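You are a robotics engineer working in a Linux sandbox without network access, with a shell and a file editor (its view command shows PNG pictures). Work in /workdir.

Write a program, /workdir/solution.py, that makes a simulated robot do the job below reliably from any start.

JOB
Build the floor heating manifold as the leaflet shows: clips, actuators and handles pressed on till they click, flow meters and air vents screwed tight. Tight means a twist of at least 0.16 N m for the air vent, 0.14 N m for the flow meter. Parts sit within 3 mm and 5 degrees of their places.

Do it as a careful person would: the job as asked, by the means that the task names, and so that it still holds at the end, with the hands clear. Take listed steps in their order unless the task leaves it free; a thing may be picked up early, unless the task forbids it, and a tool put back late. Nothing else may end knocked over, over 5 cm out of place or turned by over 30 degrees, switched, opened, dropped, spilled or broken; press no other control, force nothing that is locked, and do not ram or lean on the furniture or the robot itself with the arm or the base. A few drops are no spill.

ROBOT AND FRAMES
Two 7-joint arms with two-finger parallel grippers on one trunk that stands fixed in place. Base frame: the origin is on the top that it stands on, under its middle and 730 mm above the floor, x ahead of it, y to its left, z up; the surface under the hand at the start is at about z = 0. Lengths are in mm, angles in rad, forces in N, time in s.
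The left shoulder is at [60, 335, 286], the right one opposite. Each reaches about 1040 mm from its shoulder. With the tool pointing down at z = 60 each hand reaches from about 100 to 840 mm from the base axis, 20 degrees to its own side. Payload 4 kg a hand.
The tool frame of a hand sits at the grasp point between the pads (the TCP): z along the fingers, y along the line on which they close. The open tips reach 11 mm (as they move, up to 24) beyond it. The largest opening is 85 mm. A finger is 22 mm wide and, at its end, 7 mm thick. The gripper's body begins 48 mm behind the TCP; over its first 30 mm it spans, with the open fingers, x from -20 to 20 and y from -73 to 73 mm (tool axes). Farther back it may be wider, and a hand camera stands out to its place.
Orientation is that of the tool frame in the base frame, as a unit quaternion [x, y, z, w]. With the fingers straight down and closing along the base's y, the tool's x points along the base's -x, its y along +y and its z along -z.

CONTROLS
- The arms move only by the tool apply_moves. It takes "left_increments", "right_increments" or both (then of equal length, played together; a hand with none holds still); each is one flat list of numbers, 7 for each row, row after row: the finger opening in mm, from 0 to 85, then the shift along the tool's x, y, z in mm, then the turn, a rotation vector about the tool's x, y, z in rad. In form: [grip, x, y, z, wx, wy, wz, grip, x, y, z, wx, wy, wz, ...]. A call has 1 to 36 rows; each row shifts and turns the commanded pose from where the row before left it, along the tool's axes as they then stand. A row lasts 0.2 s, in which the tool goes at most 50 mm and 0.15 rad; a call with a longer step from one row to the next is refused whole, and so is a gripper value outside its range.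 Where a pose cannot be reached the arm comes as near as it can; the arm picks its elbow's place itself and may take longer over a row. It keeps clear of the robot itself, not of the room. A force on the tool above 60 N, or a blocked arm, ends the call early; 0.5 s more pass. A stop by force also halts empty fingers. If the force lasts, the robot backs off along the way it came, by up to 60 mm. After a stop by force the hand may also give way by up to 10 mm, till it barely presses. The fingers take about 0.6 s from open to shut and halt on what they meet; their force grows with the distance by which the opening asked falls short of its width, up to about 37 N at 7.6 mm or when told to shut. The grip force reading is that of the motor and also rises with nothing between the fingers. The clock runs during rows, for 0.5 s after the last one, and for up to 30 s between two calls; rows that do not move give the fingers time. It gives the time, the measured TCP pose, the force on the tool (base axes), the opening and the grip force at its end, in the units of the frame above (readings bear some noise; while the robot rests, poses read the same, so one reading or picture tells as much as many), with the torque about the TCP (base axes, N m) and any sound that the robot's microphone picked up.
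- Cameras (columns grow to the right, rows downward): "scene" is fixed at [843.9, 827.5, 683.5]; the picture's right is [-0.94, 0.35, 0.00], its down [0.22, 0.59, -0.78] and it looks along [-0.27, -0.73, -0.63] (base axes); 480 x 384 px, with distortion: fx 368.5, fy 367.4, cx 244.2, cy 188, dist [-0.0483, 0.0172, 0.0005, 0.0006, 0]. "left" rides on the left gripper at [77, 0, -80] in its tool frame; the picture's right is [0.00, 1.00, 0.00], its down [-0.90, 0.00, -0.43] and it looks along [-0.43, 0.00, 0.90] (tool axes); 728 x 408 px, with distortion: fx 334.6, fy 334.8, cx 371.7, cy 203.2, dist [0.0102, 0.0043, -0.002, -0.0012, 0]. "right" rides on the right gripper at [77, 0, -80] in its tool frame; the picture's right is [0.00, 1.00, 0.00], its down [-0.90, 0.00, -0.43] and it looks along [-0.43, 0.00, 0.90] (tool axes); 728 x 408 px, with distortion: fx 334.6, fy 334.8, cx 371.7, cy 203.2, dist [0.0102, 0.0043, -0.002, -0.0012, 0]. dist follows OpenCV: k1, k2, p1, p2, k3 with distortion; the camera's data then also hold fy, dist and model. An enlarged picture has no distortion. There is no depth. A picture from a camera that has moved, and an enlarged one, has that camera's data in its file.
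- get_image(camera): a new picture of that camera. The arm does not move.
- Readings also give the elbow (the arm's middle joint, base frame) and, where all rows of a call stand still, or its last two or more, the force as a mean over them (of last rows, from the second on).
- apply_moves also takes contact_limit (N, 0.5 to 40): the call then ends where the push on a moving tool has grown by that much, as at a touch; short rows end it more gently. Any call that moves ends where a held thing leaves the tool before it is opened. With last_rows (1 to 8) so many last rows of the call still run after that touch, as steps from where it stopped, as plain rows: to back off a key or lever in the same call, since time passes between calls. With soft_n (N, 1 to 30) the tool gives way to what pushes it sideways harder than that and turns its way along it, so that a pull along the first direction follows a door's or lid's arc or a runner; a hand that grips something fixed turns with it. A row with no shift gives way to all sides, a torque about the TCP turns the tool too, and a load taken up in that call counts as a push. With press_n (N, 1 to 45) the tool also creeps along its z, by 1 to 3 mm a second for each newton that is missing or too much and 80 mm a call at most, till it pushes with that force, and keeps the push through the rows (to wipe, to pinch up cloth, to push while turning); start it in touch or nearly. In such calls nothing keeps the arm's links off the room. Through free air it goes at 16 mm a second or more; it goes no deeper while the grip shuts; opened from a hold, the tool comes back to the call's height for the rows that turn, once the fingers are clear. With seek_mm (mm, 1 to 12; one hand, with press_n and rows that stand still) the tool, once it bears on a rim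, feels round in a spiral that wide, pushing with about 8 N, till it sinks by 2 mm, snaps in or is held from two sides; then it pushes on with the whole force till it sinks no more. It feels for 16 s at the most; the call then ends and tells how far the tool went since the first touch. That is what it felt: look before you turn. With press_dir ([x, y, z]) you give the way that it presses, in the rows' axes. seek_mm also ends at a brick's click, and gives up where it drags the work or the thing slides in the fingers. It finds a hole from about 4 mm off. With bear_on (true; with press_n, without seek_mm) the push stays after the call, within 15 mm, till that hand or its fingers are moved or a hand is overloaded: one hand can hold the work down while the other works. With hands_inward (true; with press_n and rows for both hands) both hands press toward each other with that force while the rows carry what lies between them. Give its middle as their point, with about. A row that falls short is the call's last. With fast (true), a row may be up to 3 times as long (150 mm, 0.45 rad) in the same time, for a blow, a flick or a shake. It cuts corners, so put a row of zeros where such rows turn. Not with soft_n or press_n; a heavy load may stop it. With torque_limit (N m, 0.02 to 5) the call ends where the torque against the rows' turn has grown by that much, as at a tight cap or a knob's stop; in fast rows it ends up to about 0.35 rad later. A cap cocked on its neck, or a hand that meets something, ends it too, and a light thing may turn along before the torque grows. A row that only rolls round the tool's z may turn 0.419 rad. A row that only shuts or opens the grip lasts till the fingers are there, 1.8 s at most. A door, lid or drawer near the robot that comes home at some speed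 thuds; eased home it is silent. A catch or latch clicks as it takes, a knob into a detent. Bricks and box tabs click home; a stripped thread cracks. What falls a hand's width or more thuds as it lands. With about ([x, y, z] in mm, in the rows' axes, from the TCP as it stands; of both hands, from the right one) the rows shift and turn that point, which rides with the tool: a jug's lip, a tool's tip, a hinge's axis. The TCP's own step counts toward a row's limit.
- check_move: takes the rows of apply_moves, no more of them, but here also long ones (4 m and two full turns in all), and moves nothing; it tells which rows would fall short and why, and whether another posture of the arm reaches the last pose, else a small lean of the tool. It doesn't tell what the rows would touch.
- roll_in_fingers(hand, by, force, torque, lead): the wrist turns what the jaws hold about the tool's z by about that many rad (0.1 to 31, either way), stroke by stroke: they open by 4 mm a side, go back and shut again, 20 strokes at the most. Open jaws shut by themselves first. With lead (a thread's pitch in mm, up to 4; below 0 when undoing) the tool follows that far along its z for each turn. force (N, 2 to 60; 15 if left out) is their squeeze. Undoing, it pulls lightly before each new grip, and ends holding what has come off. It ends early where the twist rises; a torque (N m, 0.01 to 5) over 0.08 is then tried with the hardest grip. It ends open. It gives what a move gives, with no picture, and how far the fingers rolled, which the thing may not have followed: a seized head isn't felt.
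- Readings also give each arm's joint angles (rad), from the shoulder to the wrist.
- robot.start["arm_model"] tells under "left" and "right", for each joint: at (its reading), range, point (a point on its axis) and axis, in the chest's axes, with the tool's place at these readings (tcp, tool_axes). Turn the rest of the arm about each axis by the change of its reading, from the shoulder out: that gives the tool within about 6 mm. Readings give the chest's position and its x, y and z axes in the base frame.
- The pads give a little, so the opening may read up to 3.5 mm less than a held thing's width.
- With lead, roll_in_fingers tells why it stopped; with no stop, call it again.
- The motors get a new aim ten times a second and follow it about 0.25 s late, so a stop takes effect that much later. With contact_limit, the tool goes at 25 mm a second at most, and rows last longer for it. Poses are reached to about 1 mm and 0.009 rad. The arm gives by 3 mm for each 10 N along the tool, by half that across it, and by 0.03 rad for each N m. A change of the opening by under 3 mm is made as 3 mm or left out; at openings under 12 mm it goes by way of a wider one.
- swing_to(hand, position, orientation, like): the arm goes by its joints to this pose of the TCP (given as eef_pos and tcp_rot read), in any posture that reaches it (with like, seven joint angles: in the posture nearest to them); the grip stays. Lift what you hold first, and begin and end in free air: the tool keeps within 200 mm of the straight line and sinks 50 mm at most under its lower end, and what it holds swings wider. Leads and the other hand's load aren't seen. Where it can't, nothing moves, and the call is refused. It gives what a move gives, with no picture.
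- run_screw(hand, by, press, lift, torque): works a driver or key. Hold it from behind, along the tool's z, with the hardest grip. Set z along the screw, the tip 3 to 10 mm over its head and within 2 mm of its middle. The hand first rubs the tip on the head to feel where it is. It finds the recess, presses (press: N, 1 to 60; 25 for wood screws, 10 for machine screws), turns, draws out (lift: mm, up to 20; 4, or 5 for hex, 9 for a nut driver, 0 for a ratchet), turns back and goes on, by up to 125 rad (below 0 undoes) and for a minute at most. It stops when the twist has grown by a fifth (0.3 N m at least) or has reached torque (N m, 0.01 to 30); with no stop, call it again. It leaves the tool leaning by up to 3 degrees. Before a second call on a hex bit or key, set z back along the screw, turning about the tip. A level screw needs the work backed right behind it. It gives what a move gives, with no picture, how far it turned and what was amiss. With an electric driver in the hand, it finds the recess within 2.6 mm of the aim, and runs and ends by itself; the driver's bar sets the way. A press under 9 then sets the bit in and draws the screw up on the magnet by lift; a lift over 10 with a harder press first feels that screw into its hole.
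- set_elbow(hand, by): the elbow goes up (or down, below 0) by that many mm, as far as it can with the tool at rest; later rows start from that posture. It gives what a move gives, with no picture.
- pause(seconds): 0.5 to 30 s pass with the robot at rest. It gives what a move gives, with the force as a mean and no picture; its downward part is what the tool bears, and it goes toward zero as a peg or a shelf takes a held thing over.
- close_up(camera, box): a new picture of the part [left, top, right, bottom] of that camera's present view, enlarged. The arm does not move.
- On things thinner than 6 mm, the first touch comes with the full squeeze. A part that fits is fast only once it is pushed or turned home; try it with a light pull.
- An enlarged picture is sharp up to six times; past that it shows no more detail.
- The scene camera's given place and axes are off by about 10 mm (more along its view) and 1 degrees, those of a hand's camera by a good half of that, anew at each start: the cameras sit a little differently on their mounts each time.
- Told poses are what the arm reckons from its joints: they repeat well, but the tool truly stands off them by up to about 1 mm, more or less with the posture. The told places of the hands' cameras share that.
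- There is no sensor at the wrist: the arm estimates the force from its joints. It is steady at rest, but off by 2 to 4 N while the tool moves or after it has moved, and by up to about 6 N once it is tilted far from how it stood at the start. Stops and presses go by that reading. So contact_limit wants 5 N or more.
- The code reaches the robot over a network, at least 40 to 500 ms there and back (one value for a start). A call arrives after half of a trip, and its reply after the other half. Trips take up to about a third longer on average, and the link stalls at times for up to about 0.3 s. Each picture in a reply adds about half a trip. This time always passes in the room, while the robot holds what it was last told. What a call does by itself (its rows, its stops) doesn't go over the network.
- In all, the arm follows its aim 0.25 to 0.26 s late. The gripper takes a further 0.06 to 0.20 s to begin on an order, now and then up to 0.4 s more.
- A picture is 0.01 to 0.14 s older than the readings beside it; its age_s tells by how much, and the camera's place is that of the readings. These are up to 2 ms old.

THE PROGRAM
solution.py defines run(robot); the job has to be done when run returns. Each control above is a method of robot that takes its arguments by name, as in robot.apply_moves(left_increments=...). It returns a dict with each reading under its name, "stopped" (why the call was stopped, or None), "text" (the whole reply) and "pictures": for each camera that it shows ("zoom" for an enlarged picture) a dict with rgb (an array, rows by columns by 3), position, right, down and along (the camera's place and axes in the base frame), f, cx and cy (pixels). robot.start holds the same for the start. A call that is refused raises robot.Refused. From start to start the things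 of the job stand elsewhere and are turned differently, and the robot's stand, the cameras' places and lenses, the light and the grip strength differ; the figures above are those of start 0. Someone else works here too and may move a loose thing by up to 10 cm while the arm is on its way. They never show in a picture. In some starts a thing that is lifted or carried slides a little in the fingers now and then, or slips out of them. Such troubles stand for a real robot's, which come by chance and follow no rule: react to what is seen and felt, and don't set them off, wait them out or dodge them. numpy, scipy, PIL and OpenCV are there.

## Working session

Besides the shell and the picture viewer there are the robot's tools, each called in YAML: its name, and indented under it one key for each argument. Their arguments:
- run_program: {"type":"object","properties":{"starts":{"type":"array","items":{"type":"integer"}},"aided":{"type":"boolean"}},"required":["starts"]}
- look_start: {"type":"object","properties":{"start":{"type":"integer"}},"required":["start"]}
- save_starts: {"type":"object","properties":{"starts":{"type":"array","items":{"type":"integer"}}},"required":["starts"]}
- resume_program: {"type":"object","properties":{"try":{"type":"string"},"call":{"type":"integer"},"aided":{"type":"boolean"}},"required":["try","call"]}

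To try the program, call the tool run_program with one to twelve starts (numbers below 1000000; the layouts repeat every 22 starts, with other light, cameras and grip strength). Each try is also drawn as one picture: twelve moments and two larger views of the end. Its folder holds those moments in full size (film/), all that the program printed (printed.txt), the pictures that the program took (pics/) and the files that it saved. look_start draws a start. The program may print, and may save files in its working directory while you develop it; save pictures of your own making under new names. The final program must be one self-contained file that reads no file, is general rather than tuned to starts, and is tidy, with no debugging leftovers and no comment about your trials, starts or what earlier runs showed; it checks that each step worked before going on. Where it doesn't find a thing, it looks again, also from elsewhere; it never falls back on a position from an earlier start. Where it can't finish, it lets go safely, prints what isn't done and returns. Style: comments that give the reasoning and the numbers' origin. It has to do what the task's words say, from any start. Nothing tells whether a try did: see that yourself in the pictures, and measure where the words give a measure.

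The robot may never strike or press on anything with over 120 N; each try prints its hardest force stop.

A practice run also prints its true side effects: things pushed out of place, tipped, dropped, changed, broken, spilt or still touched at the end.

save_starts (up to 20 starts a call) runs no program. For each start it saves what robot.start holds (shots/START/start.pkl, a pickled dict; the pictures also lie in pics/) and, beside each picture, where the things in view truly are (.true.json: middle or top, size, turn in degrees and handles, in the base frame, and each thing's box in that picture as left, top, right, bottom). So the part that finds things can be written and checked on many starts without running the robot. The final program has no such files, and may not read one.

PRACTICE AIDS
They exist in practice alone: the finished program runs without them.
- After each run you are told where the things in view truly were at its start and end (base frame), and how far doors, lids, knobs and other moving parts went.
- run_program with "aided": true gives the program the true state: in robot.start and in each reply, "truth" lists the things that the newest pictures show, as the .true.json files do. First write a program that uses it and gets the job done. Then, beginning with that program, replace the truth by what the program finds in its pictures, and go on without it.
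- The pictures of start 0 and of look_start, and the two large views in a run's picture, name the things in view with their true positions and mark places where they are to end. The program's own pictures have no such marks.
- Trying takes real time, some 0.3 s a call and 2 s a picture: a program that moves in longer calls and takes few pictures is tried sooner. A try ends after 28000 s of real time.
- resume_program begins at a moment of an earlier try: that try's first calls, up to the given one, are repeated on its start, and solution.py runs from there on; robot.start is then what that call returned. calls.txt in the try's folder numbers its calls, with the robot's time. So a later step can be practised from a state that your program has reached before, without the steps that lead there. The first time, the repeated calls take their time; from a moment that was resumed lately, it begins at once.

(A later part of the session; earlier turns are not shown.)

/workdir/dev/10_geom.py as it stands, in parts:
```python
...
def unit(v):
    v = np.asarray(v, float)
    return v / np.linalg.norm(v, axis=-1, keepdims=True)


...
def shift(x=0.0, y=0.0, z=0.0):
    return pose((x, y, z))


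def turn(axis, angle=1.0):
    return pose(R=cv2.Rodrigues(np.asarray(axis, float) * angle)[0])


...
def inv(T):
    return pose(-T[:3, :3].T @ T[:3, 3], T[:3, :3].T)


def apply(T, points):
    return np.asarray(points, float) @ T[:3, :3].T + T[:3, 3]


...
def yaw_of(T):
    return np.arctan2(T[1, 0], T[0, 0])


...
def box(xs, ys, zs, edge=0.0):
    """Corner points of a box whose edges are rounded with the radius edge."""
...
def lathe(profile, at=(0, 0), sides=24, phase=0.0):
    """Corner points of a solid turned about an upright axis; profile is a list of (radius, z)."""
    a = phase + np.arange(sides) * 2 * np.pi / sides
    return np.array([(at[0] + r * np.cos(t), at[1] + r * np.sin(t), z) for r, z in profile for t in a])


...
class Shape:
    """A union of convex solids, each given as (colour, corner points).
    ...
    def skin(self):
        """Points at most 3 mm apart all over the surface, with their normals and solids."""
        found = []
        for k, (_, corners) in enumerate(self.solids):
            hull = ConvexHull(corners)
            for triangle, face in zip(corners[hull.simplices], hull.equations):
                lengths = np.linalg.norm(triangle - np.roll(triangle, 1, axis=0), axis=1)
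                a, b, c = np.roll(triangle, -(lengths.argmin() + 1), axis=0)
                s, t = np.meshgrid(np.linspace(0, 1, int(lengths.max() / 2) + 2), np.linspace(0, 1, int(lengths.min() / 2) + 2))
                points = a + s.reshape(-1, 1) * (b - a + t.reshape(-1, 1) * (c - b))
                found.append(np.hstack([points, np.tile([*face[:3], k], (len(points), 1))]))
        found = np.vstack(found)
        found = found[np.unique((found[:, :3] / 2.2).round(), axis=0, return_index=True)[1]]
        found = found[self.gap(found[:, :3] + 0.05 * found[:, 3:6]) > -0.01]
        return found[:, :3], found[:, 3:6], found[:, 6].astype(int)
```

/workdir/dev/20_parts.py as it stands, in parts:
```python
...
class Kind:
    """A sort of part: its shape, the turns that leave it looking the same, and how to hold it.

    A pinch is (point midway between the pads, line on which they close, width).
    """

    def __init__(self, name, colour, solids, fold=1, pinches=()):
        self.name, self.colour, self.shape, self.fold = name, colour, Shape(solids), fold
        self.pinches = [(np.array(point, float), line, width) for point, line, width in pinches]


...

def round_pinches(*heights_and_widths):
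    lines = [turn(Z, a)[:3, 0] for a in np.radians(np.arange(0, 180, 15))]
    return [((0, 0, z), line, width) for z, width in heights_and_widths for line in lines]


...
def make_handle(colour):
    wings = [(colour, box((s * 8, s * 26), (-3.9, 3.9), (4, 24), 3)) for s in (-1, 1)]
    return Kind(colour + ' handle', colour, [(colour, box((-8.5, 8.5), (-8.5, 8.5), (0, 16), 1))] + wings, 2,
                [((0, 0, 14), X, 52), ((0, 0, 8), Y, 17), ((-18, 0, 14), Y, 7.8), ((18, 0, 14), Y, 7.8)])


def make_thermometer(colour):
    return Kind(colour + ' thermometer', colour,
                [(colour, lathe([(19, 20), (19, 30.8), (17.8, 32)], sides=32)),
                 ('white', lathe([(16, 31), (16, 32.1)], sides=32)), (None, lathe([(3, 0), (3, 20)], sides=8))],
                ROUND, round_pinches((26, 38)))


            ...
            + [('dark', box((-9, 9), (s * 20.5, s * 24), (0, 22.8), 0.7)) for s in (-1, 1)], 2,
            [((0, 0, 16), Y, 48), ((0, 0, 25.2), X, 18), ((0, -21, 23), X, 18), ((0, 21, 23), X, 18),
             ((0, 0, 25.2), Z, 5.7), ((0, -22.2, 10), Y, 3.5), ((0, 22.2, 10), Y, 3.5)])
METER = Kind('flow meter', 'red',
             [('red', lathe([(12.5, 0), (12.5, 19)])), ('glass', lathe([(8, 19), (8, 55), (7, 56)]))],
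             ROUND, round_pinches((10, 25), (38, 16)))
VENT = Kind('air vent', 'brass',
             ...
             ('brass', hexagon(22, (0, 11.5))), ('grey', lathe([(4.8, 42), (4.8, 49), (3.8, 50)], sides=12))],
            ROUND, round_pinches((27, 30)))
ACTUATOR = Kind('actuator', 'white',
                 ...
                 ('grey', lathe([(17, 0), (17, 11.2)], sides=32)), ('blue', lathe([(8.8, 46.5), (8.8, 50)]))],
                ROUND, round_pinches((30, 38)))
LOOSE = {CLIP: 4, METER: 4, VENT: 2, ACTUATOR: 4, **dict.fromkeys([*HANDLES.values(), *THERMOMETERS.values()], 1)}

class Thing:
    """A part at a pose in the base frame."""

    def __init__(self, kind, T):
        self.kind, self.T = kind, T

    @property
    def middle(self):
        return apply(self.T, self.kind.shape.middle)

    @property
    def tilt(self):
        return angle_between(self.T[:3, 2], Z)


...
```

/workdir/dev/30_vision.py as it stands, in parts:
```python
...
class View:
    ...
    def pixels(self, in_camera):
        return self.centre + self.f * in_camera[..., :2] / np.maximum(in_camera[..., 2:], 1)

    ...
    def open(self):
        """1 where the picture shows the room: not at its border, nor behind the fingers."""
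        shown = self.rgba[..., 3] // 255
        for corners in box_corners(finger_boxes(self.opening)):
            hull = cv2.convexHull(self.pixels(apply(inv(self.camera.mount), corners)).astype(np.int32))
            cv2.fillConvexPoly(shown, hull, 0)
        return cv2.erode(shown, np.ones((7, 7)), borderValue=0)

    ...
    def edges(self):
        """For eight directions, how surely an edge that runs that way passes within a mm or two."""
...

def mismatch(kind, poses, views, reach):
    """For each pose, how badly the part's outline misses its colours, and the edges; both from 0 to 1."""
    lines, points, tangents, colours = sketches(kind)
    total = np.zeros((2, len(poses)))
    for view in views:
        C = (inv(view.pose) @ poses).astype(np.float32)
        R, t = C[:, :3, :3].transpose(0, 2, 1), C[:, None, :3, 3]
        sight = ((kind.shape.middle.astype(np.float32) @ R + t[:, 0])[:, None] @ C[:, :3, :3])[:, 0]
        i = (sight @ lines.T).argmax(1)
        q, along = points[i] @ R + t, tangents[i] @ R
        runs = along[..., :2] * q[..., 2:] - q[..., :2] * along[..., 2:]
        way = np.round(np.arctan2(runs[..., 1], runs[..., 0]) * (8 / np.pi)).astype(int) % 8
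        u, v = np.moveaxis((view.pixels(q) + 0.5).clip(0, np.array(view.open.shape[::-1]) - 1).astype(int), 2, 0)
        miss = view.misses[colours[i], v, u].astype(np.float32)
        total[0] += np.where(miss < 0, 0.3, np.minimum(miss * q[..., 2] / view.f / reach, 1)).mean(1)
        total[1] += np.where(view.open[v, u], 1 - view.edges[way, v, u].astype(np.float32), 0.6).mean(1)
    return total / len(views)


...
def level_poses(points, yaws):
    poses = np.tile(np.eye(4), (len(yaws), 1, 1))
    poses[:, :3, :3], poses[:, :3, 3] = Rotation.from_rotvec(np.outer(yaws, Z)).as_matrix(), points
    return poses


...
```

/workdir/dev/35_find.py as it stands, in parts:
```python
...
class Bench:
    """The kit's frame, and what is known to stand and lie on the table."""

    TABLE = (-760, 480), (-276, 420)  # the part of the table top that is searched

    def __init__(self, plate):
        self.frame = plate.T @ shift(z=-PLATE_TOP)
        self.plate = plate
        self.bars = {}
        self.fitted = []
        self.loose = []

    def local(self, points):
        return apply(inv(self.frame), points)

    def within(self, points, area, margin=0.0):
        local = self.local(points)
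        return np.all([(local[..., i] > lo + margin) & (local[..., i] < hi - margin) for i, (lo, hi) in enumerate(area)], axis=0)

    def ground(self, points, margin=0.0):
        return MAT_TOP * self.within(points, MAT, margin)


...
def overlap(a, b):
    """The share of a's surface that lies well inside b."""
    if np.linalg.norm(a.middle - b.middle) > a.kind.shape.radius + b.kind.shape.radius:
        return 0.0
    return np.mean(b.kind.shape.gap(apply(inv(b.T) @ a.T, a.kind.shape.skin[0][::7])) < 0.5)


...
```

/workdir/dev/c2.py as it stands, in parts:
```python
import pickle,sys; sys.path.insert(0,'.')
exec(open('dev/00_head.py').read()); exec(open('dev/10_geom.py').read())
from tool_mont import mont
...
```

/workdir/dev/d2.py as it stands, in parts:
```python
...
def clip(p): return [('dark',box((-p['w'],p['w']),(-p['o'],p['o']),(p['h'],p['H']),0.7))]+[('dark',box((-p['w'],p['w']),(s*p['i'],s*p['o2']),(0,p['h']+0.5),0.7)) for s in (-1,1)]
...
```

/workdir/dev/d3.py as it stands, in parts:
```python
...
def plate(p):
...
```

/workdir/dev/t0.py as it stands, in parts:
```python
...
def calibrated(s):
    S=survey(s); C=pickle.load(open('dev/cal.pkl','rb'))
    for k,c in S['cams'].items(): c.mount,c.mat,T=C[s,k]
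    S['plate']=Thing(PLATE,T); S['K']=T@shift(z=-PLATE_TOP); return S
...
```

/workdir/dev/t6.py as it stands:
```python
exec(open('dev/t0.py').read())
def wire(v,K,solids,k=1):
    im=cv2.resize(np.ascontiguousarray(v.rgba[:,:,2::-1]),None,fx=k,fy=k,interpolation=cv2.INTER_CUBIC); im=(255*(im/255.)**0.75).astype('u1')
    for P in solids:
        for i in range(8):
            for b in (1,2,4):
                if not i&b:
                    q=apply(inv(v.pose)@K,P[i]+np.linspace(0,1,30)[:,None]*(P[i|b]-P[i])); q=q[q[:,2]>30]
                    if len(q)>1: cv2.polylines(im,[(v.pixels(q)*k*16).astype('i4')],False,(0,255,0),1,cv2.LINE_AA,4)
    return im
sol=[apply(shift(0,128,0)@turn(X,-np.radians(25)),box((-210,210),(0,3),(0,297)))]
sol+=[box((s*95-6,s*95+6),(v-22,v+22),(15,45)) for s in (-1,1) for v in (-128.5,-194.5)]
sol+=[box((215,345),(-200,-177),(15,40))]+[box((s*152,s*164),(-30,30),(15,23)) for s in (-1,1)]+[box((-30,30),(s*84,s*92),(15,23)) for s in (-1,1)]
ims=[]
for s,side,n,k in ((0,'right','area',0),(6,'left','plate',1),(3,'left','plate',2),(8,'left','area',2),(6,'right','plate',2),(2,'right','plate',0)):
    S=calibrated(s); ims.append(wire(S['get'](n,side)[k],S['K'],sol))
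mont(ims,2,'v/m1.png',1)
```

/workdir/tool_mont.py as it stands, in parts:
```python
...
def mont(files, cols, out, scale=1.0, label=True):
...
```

```bash
cd /workdir; python3 - <<'EOF'
s=open('dev/20_parts.py').read()
s=s.replace('''    A pinch is (point midway between the pads, line on which they close, width).
    """

    def __init__(self, name, colour, solids, fold=1, pinches=()):
        self.name, self.colour, self.shape, self.fold = name, colour, Shape(solids), fold
        self.pinches = [(np.array(point, float), line, width) for point, line, width in pinches]
''','''    A pinch is (line on which the pads close, width, two corners of the patch midway between them).
    """

    def __init__(self, name, colour, solids, fold=1, pinches=()):
        self.name, self.colour, self.shape, self.fold = name, colour, Shape(solids), fold
        self.pinches = [(line, width, np.array(list(itertools.product(*(np.arange(a, b + 0.1, 2) for a, b in zip(*patch))))))
                        for line, width, *patch in pinches]
''')
s=s.replace('''def round_pinches(*heights_and_widths):
    lines = [turn(Z, a)[:3, 0] for a in np.radians(np.arange(0, 180, 15))]
    return [((0, 0, z), line, width) for z, width in heights_and_widths for line in lines]
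''','''def round_pinches(width, low, high):
    return [(turn(Z, a)[:3, 0], width, (0, 0, low), (0, 0, high)) for a in np.radians(np.arange(0, 180, 10))]
''')
s=s.replace("[((0, 0, 14), X, 52), ((0, 0, 8), Y, 17), ((-18, 0, 14), Y, 7.8), ((18, 0, 14), Y, 7.8)])","""[(X, 52, (0, -1, 7), (0, 1, 21)), (Y, 17, (-7, 0, 1), (7, 0, 15)), (Z, 16, (-7, -7, 8), (7, 7, 8)),
                 (Y, 7.8, (-23, 0, 7), (-15, 0, 21)), (Y, 7.8, (15, 0, 7), (23, 0, 21)),
                 (Z, 20, (-23, -1, 14), (-15, 1, 14)), (Z, 20, (15, -1, 14), (23, 1, 14))])""")
s=s.replace("round_pinches((26, 38))","round_pinches(38, 20, 30)")
s=s.replace("""[((0, 0, 16), Y, 48), ((0, 0, 25.2), X, 18), ((0, -21, 23), X, 18), ((0, 21, 23), X, 18),
             ((0, 0, 25.2), Z, 5.7), ((0, -22.2, 10), Y, 3.5), ((0, 22.2, 10), Y, 3.5)])""","""[(Y, 48, (-8, 0, 1), (8, 0, 27)), (Z, 5.7, (-8, -14, 25.2), (8, 14, 25.2))]
            + [(X, 18, (0, y - 10, 23), (0, y + 10, 27)) for y in (-13, 0, 13)]
            + [(X, 18, (0, y - 1, 7), (0, y + 1, 27)) for y in (-22.2, 22.2)]
            + [(Y, 3.5, (-8, y, 1), (8, y, 15)) for y in (-22.2, 22.2)])""")
s=s.replace("round_pinches((10, 25), (38, 16))","round_pinches(25, 1, 18) + round_pinches(16, 24, 54)").replace("round_pinches((27, 30))","round_pinches(30, 14, 36)").replace("round_pinches((30, 38))","round_pinches(38, 13, 42)")
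s=s.replace('''

class Thing:''','''
# What stands about the kit: the plate's wooden stops, the bars' rests and the thermometers' rack.
WOODWORK = Kind('woodwork', None,
                [(None, box((s * 152, s * 164), (-30, 30), (15, 23))) for s in (-1, 1)]
                + [(None, box((x - 15, x + 15), (s * 84, s * 92), (15, 23))) for x in (-127, 0, 127) for s in (-1, 1)]
                + [(None, box((x - 10, x + 10), (y - 24, y + 24), (15, 48))) for x in (-100, 100) for y in (-128.5, -194.5)]
                + [(None, box((215, 345), (-200, -177), (15, 40)))])
# An A3 sheet that leans back by 30 degrees on its foot; the origin is under the middle of its lower edge.
LEAFLET = Kind('leaflet', None, [(None, np.array([(x, y, z) for x in (-210, 210) for y, z in ((0, 0), (0, 6), (152, 264), (152, 0))], float))])
# The robot's mast and its arms' pedestals, in the base frame.
TRUNK = Kind('trunk', None, [(None, lathe([(48, 0), (48, top)], at, 12)) for at, top in (((35, 0), 600), ((60, 335), 330), ((60, -335), 330))])


class Thing:''')
s=s.replace('''        self.kind, self.T = kind, T
''','''        self.kind, self.T, self.quality = kind, T, 0.0
''')
open('dev/20_parts.py','w').write(s)

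s=open('dev/10_geom.py').read()
s=s.replace('''        """Points at most 3 mm apart all over the surface, with their normals and solids."""
        found = []
        for k, (_, corners) in enumerate(self.solids):
            hull = ConvexHull(corners)
            for triangle, face in zip(corners[hull.simplices], hull.equations):''','''        """Points all over the surface: about 2 mm apart on a small part, more on a large one."""
        found, step = [], max(2.0, self.radius / 45)
        for _, corners in self.solids:
            for triangle in corners[ConvexHull(corners).simplices]:''')
i=s.index("                s, t = np.meshgrid(")
s=s[:i]+'''                s, t = np.meshgrid(*(np.linspace(0, 1, int(length / step) + 2) for length in (lengths.max(), lengths.min())))
                found.append(a + s.reshape(-1, 1) * (b - a + t.reshape(-1, 1) * (c - b)))
        found = np.vstack([self.corners] + found)
        return found[np.unique((found / step).round(), axis=0, return_index=True)[1]]
'''
open('dev/10_geom.py','w').write(s)

s=open('dev/35_find.py').read()
s=s.replace("a.kind.shape.skin[0][::7]","a.kind.shape.skin[::7]")
s=s.replace("(-276, 420)  #","(-276, 262)  #")
s=s.replace('''        self.plate = plate
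        self.bars = {}
        self.fitted = []
        self.loose = []
''','''        self.plate = plate
        self.furniture = [plate, Thing(WOODWORK, self.frame), Thing(TRUNK, np.eye(4))]
        self.bars, self.fitted, self.loose = {}, [], []

    @property
    def fixed(self):
        return self.furniture + list(self.bars.values()) + self.fitted

    def besides(self, *things):
        return [t for t in self.fixed + self.loose if t not in things]
''')
s+='''

def find_leaflet(views, bench):
    """The leaflet, by its lower edge and its sides; it stands somewhere behind the plate."""
    top = LEAFLET.shape.corners[2] * [0, 1, 1]
    lines = [(np.linspace((-210, 0, 6), (210, 0, 6), 30), X)] + [(np.linspace((x, 0, 6), top * 0.7 + x * X, 14), unit(top)) for x in (-210, 210)]

    def score(x):
        poses, total = bench.frame @ level_poses(x * [1, 1, 0], x[:, 2]), 0
        for points, tangent in lines:
            seen, count = 0, 4
            for view in views:
                C = inv(view.pose) @ poses
                strength, shown, _ = edge_strength(view, points @ C[:, :3, :3].transpose(0, 2, 1) + C[:, None, :3, 3], C[:, None, :3, :3] @ tangent)
                seen, count = seen + (strength * shown).sum(1), count + shown.sum(1)
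            total = total + seen / count
        return total / 3

    rng = np.random.default_rng(0)
    x = rng.uniform((-200, 115, -0.35), (200, 260, 0.35), (12000, 3))
    for size in (8, 5, 3, 2):
        best = x[np.argsort(-score(x))[:100]]
        x = np.vstack([best, np.repeat(best, 15, axis=0) + rng.normal(0, size, (1500, 3)) * [1.5, 1, 0.005]])
    scores = score(x)
    x = x[scores.argmax()]
    return Thing(LEAFLET, bench.frame @ shift(x[0], x[1]) @ turn(Z, x[2])), scores.max()
'''
open('dev/35_find.py','w').write(s)

s=open('dev/30_vision.py').read()
s=s.replace('''        q, along = points[i] @ R + t, tangents[i] @ R
        runs = along[..., :2] * q[..., 2:] - q[..., :2] * along[..., 2:]
        way = np.round(np.arctan2(runs[..., 1], runs[..., 0]) * (8 / np.pi)).astype(int) % 8
        u, v = np.moveaxis((view.pixels(q) + 0.5).clip(0, np.array(view.open.shape[::-1]) - 1).astype(int), 2, 0)
''','''        q = points[i] @ R + t
        strength, shown, (v, u) = edge_strength(view, q, tangents[i] @ R)
''').replace("np.where(view.open[v, u], 1 - view.edges[way, v, u].astype(np.float32), 0.6)","np.where(shown, 1 - strength, 0.6)")
s=s.replace('''def mismatch(''','''def edge_strength(view, points, tangents):
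    """For bits of line in the camera's frame: how well edges bear them out, whether they show, and where."""
    runs = tangents[..., :2] * points[..., 2:] - points[..., :2] * tangents[..., 2:]
    way = np.round(np.arctan2(runs[..., 1], runs[..., 0]) * (8 / np.pi)).astype(int) % 8
    u, v = np.moveaxis((view.pixels(points) + 0.5).clip(0, np.array(view.open.shape[::-1]) - 1).astype(int), -1, 0)
    return view.edges[way, v, u].astype(np.float32), view.open[v, u], (v, u)


def mismatch(''')
open('dev/30_vision.py','w').write(s)
EOF
cat > dev/t6b.py <<'EOF'
exec(open('dev/t6.py').read().split("sol=[apply")[0])
ims=[]
for s in range(10):
    S=calibrated(s); B=Bench(S['plate']); t=time.time(); L,sc=find_leaflet(S['get']('plate')+S['get']('area'),B); T=inv(B.frame)@L.T
    print(s,T[:2,3],np.degrees(yaw_of(T)).round(1),round(sc,2),round(time.time()-t,1))
    sol=[apply(T@shift(z=6)@turn(X,-np.radians(30.5)),box((-210,210),(0,1),(0,299)))]
    ims.append(wire(S['get']('plate','left')[-1],S['K'],sol)[160:])
mont(ims,3,'v/m1.png',0.66)
EOF
OMP_NUM_THREADS=1 python3 dev/t6b.py
```

```text
0 [-75.05 162.36] 9.4 0.74 1.7
1 [-26.   169.63] 9.2 0.69 1.7
2 [-24.46 151.43] 3.5 0.73 1.7
3 [-130.89  174.61] -8.3 0.69 1.6
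4 [-27.34 157.83] 2.4 0.71 1.6
5 [-101.35  146.07] 8.6 0.71 1.8
6 [ 70.82 176.49] 3.1 0.62 1.6
7 [ 19.44 164.48] -4.0 0.71 1.7
8 [-28.28 150.83] 1.0 0.71 1.8
9 [-23.72 159.26] 10.7 0.74 1.8
```

View /workdir/v/m1.png

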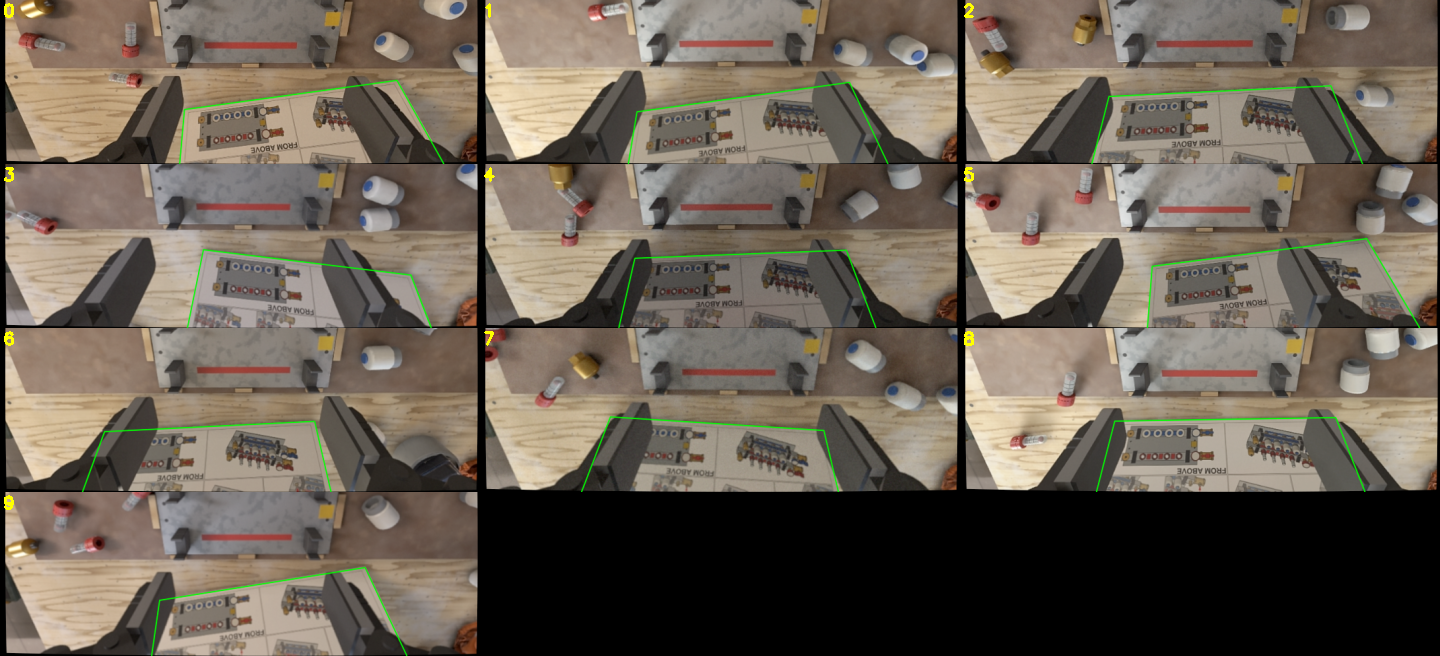

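```bash
cd /workdir; ls; ls dev; wc -l dev/[0-9]*.py
```

```text
dev
lg.sh
pics
runs
shots
solution.py
start0
t3.sh
tool_mont.py
v
00_head.py
10_geom.py
20_parts.py
30_vision.py
35_find.py
ba.py
ba2.py
base0.py
c1.py
c2.py
cal.pkl
cal0.pkl
col.pkl
d1.py
d2.py
d3.py
d4.py
dimfit.py
orth.py
t0.py
t1.py
t2.py
t3.py
t4.py
t5.py
t6.py
t6b.py
views0.pkl
x0.py
x1.py
    7 dev/00_head.py
  128 dev/10_geom.py
  154 dev/20_parts.py
  333 dev/30_vision.py
  163 dev/35_find.py
  785 total
```

```bash
cd /workdir; cat dev/00_head.py dev/10_geom.py dev/20_parts.py
```

```text
import functools
import itertools

import cv2
import numpy as np
from scipy.spatial import ConvexHull, cKDTree
from scipy.spatial.transform import Rotation
# ---------------------------------------------------------------------------------------------
# Frames and solids.  Lengths are in mm, poses are 4 x 4 matrices.
# ---------------------------------------------------------------------------------------------

X, Y, Z = np.eye(3)


def unit(v):
    v = np.asarray(v, float)
    return v / np.linalg.norm(v, axis=-1, keepdims=True)


def wrap(angle):
    return (angle + np.pi) % (2 * np.pi) - np.pi


def pose(p=(0, 0, 0), R=np.eye(3)):
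    T = np.eye(4)
    T[:3, :3], T[:3, 3] = R, p
    return T


def shift(x=0.0, y=0.0, z=0.0):
    return pose((x, y, z))


def turn(axis, angle=1.0):
    return pose(R=cv2.Rodrigues(np.asarray(axis, float) * angle)[0])


def nudge(x):
    """The pose of a shift x[:3] and a rotation vector x[3:]."""
    return pose(x[:3], turn(x[3:6])[:3, :3])


def inv(T):
    return pose(-T[:3, :3].T @ T[:3, 3], T[:3, :3].T)


def apply(T, points):
    return np.asarray(points, float) @ T[:3, :3].T + T[:3, 3]


def rotvec(T):
    return Rotation.from_matrix(T[:3, :3]).as_rotvec()


def yaw_of(T):
    return np.arctan2(T[1, 0], T[0, 0])


def angle_between(a, b):
    return np.arccos(np.clip(unit(a) @ unit(b), -1, 1))


def tip_onto(a, b):
    """The shortest turn that takes direction a to direction b."""
    axis = np.cross(a, b)
    if np.linalg.norm(axis) < 1e-9:
        axis = np.cross(a, [0.3, 0.5, 0.8])
    return turn(unit(axis), angle_between(a, b))


def box(xs, ys, zs, edge=0.0):
    """Corner points of a box whose edges are rounded with the radius edge."""
    lo, hi = np.sort([xs, ys, zs], axis=1).T
    signs = np.array(list(itertools.product((-1, 1), repeat=3)))
    corners = (lo + hi) / 2 + signs * ((hi - lo) / 2 - edge)
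    if not edge:
        return corners
    octant = unit([v for v in itertools.product((0, 1), repeat=3) if any(v)])
    return (corners[:, None] + edge * signs[:, None] * octant).reshape(-1, 3)


def lathe(profile, at=(0, 0), sides=24, phase=0.0):
    """Corner points of a solid turned about an upright axis; profile is a list of (radius, z)."""
    a = phase + np.arange(sides) * 2 * np.pi / sides
    return np.array([(at[0] + r * np.cos(t), at[1] + r * np.sin(t), z) for r, z in profile for t in a])


def hexagon(across_flats, zs, at=(0, 0), phase=np.pi / 6):
    return lathe([(across_flats / np.sqrt(3), z) for z in zs], at, 6, phase)


class Shape:
    """A union of convex solids, each given as (colour, corner points).

    A solid of colour None hides things and takes up room, but its outline isn't looked for.
    """

    def __init__(self, solids):
        self.solids = solids
        self.colours = [colour for colour, _ in solids]
        self.corners = np.vstack([points for _, points in solids])
        self.first_corner = np.cumsum([0] + [len(points) for _, points in solids])
        faces = [np.unique(ConvexHull(points).equations.round(5), axis=0) for _, points in solids]
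        self.faces = np.vstack(faces).astype(np.float32)
        self.first_face = np.cumsum([0] + [len(f) for f in faces])[:-1]
        self.middle = (self.corners.min(0) + self.corners.max(0)) / 2
        self.radius = np.linalg.norm(self.corners - self.middle, axis=1).max()

    def cast(self, origin, rays):
        """For each ray, the multiple of it at which it meets the shape (inf: never) and the solid."""
        slope = rays.astype(np.float32) @ self.faces[:, :3].T
        slope[slope == 0] = 1e-9
        t = -(self.faces @ np.append(origin, 1).astype(np.float32)) / slope
        enter = np.maximum.reduceat(np.where(slope < 0, t, -np.inf), self.first_face, axis=1)
        leave = np.minimum.reduceat(np.where(slope > 0, t, np.inf), self.first_face, axis=1)
        enter[(enter > leave) | (enter < 0)] = np.inf
        return enter.min(1), np.where(np.isfinite(enter.min(1)), enter.argmin(1), -1)

    def gap(self, points):
        """Distance from points to the shape: below 0 inside, and a little short near corners."""
        d = points.astype(np.float32) @ self.faces[:, :3].T + self.faces[:, 3]
        return np.maximum.reduceat(d, self.first_face, axis=1).min(1)

    def skin(self):
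        """Points all over the surface: about 2 mm apart on a small part, more on a large one."""
        found, step = [], max(2.0, self.radius / 45)
        for _, corners in self.solids:
            for triangle in corners[ConvexHull(corners).simplices]:
                lengths = np.linalg.norm(triangle - np.roll(triangle, 1, axis=0), axis=1)
                a, b, c = np.roll(triangle, -(lengths.argmin() + 1), axis=0)
                s, t = np.meshgrid(*(np.linspace(0, 1, int(length / step) + 2) for length in (lengths.max(), lengths.min())))
                found.append(a + s.reshape(-1, 1) * (b - a + t.reshape(-1, 1) * (c - b)))
        found = np.vstack([self.corners] + found)
        return found[np.unique((found / step).round(), axis=0, return_index=True)[1]]
# ---------------------------------------------------------------------------------------------
# The kit.  Sizes were measured in enlarged pictures, to about 0.2 mm.  Each part's frame has its
# origin in the middle of its underside and z up, as it sits in the finished manifold.  The kit's
# frame lies on the table under the plate's middle: x toward the air vents, y toward the flow bar.
# ---------------------------------------------------------------------------------------------

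MAT_TOP, PLATE_TOP = 15.0, 19.0
MAT = (-445, 395), (-228, 96)
BAR_Y = {'red': 48.0, 'blue': -48.0}  # the plate's stripes and saddles
BAR_ON_RESTS, BAR_IN_SADDLES = 66.0, 77.0  # height of a bar's top face
SADDLE_X, PORTS_X, VENT_X, POCKET_X, SPINDLE_X = 110.0, (75, 25, -25, -75), 145.0, -143.0, -193.1


class Kind:
    """A sort of part: its shape, the turns that leave it looking the same, and how to hold it.

    A pinch is (line on which the pads close, width, two corners of the patch midway between them).
    """

    def __init__(self, name, colour, solids, fold=1, pinches=()):
        self.name, self.colour, self.shape, self.fold = name, colour, Shape(solids), fold
        self.pinches = [(line, width, np.array(list(itertools.product(*(np.arange(a, b + 0.1, 2) for a, b in zip(*patch))))))
                        for line, width, *patch in pinches]


ROUND = 0  # the fold of a part that looks the same at any turn about its z


def round_pinches(width, low, high):
    return [(turn(Z, a)[:3, 0], width, (0, 0, low), (0, 0, high)) for a in np.radians(np.arange(0, 180, 10))]


def make_plate():
    solids = [('grey', box((-150, 150), (-82, 82), (-4, 0))), ('brass', box((-147.3, -123.3), (-12, 12), (0, 0.1)))]
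    for colour, y in BAR_Y.items():
        solids.append((colour, box((-80, 80), (y - 6, y + 6), (0, 0.1))))
        for x in (-SADDLE_X, SADDLE_X):
            solids.append(('dark', box((x - 9, x + 9), (y - 19.6, y + 19.6), (0, 28), 0.6)))
            solids += [('dark', box((x - 9, x + 9), (y + s * 15.7, y + s * 19.6), (27, 46), 0.6)) for s in (-1, 1)]
    return Kind('plate', 'grey', solids)


def make_bar(name, colour):
    """A bar's origin is in the middle of its top face; the outlets hang under the ports."""
    def along_x(points):
        return points[:, [2, 0, 1]]

    solids = [('grey', box((-160, 160), (-15, 15), (-30, 0), 3))]
    solids += [(colour, box((x - 8, x + 8), (-10, 10), (0, 0.1))) for x in (-50, 0, 50)]
    for x in PORTS_X:
        solids += [('brass', hexagon(22.7, (0, 4), (x, 0))), (None, lathe([(13, -48), (13, -30)], (x, 0), 8))]
        solids.append((None, lathe([(5.9, 4), (5.9, 12)], (x, 0), 12)) if colour == 'red' else
                      ('blue', lathe([(10.55, 4), (10.55, 10.8), (9, 13.8)], (x, 0))))
    solids += [('brass', hexagon(20, (0, 4), (VENT_X, 0))), (None, lathe([(4.85, 4), (4.85, 14.5)], (VENT_X, 0), 12)),
               ('brass', hexagon(14.7, (0, 20), (POCKET_X, 0))),
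               ('brass', box((SPINDLE_X - 3.9, SPINDLE_X + 3.9), (-3.9, 3.9), (6, 15))),
               ('brass', lathe([(7.5, -5), (7.5, 6)], (SPINDLE_X, 0), 16)),
               (None, along_x(lathe([(14.5, -217), (14.5, -160)], (0, -15), 12)))]
    return Kind(name, colour, solids)


def make_handle(colour):
    wings = [(colour, box((s * 8, s * 26), (-3.9, 3.9), (4, 24), 3)) for s in (-1, 1)]
    return Kind(colour + ' handle', colour, [(colour, box((-8.5, 8.5), (-8.5, 8.5), (0, 16), 1))] + wings, 2,
                [(X, 52, (0, -1, 7), (0, 1, 21)), (Y, 17, (-7, 0, 1), (7, 0, 15)), (Z, 16, (-7, -7, 8), (7, 7, 8)),
                 (Y, 7.8, (-23, 0, 7), (-15, 0, 21)), (Y, 7.8, (15, 0, 7), (23, 0, 21)),
                 (Z, 20, (-23, -1, 14), (-15, 1, 14)), (Z, 20, (15, -1, 14), (23, 1, 14))])


def make_thermometer(colour):
    return Kind(colour + ' thermometer', colour,
                [(colour, lathe([(19, 20), (19, 30.8), (17.8, 32)], sides=32)),
                 ('white', lathe([(16, 31), (16, 32.1)], sides=32)), (None, lathe([(3, 0), (3, 20)], sides=8))],
                ROUND, round_pinches(38, 20, 30))


PLATE = make_plate()
BARS = {'red': make_bar('flow bar', 'red'), 'blue': make_bar('return bar', 'blue')}
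HANDLES = {colour: make_handle(colour) for colour in BAR_Y}
THERMOMETERS = {colour: make_thermometer(colour) for colour in BAR_Y}
CLIP = Kind('clip', 'dark',
            [('dark', box((-9, 9), (-24, 24), (22.3, 28), 0.7))]
            + [('dark', box((-9, 9), (s * 20.5, s * 24), (0, 22.8), 0.7)) for s in (-1, 1)], 2,
            [(Y, 48, (-8, 0, 1), (8, 0, 27)), (Z, 5.7, (-8, -14, 25.2), (8, 14, 25.2))]
            + [(X, 18, (0, y - 10, 23), (0, y + 10, 27)) for y in (-13, 0, 13)]
            + [(X, 18, (0, y - 1, 7), (0, y + 1, 27)) for y in (-22.2, 22.2)]
            + [(Y, 3.5, (-8, y, 1), (8, y, 15)) for y in (-22.2, 22.2)])
METER = Kind('flow meter', 'red',
             [('red', lathe([(12.5, 0), (12.5, 19)])), ('glass', lathe([(8, 19), (8, 55), (7, 56)]))],
             ROUND, round_pinches(25, 1, 18) + round_pinches(16, 24, 54))
VENT = Kind('air vent', 'brass',
            [('brass', lathe([(12.4, 11), (15, 13.4), (15, 36.8), (14, 38.3), (5, 42.7)])),
             ('brass', hexagon(22, (0, 11.5))), ('grey', lathe([(4.8, 42), (4.8, 49), (3.8, 50)], sides=12))],
            ROUND, round_pinches(30, 14, 36))
ACTUATOR = Kind('actuator', 'white',
                [('white', lathe([(18, 11.2), (19, 12.7), (19, 42.5), (15, 46.5), (9, 47)], sides=32)),
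                 ('grey', lathe([(17, 0), (17, 11.2)], sides=32)), ('blue', lathe([(8.8, 46.5), (8.8, 50)]))],
                ROUND, round_pinches(38, 13, 42))
LOOSE = {CLIP: 4, METER: 4, VENT: 2, ACTUATOR: 4, **dict.fromkeys([*HANDLES.values(), *THERMOMETERS.values()], 1)}

# What stands about the kit: the plate's wooden stops, the bars' rests and the thermometers' rack.
WOODWORK = Kind('woodwork', None,
                [(None, box((s * 152, s * 164), (-30, 30), (15, 23))) for s in (-1, 1)]
                + [(None, box((x - 15, x + 15), (s * 84, s * 92), (15, 23))) for x in (-127, 0, 127) for s in (-1, 1)]
                + [(None, box((x - 10, x + 10), (y - 24, y + 24), (15, 48))) for x in (-100, 100) for y in (-128.5, -194.5)]
                + [(None, box((215, 345), (-200, -177), (15, 40)))])
# An A3 sheet that leans back by 30 degrees on its foot; the origin is under the middle of its lower edge.
LEAFLET = Kind('leaflet', None, [(None, np.array([(x, y, z) for x in (-210, 210) for y, z in ((0, 0), (0, 6), (152, 264), (152, 0))], float))])
# The robot's mast and its arms' pedestals, in the base frame.
TRUNK = Kind('trunk', None, [(None, lathe([(48, 0), (48, top)], at, 12)) for at, top in (((35, 0), 600), ((60, 335), 330), ((60, -335), 330))])


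class Thing:
    """A part at a pose in the base frame."""

    def __init__(self, kind, T):
        self.kind, self.T, self.quality = kind, T, 0.0

    @property
    def middle(self):
        return apply(self.T, self.kind.shape.middle)

    @property
    def tilt(self):
        return angle_between(self.T[:3, 2], Z)


# The gripper, as boxes (lowest corner, highest corner) in the tool's frame.  The fingers swing on
# links of 57.15 mm, so that their tips come forward as they close.

def tip_of(opening):
    return np.sqrt(57.15 ** 2 - (37.6 - (85 - opening) / 2) ** 2) - 32


def finger_boxes(opening):
    h, tip = opening / 2, tip_of(opening)
    steps = [(11, h, h + 7, 0), (8, h, h + 13, 7), (11, h, h + 20, 22), (14, h, h + 32, 34)]
    one = [((-x, y0, tip - 45), (x, y1, tip - back)) for x, y0, y1, back in steps]
    one.append(((-20, h, -48), (20, max(h + 32, 64), tip - 39)))
    one = np.array(one, float)
    return np.vstack([one, np.sort(one * [1, -1, 1], axis=1)])


HAND_BOXES = np.array([((-20, -73, -80), (20, 73, -48)),  # knuckles
                       ((-40, -45, -130), (40, 45, -76)),  # motor
                       ((-59, -25, -122), (-37, 25, -78)),  # cable box
                       ((38, -22, -130), (101, 22, -76)),  # camera and its bracket
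                       ((-46, -46, -160), (86, 46, -128)),  # flange
                       ((-47, -47, -350), (47, 47, -160))], float)  # wrist


def box_corners(boxes):
    ends = np.array(list(itertools.product((0, 1), repeat=3)))
    return boxes[:, ends, np.arange(3)]
```

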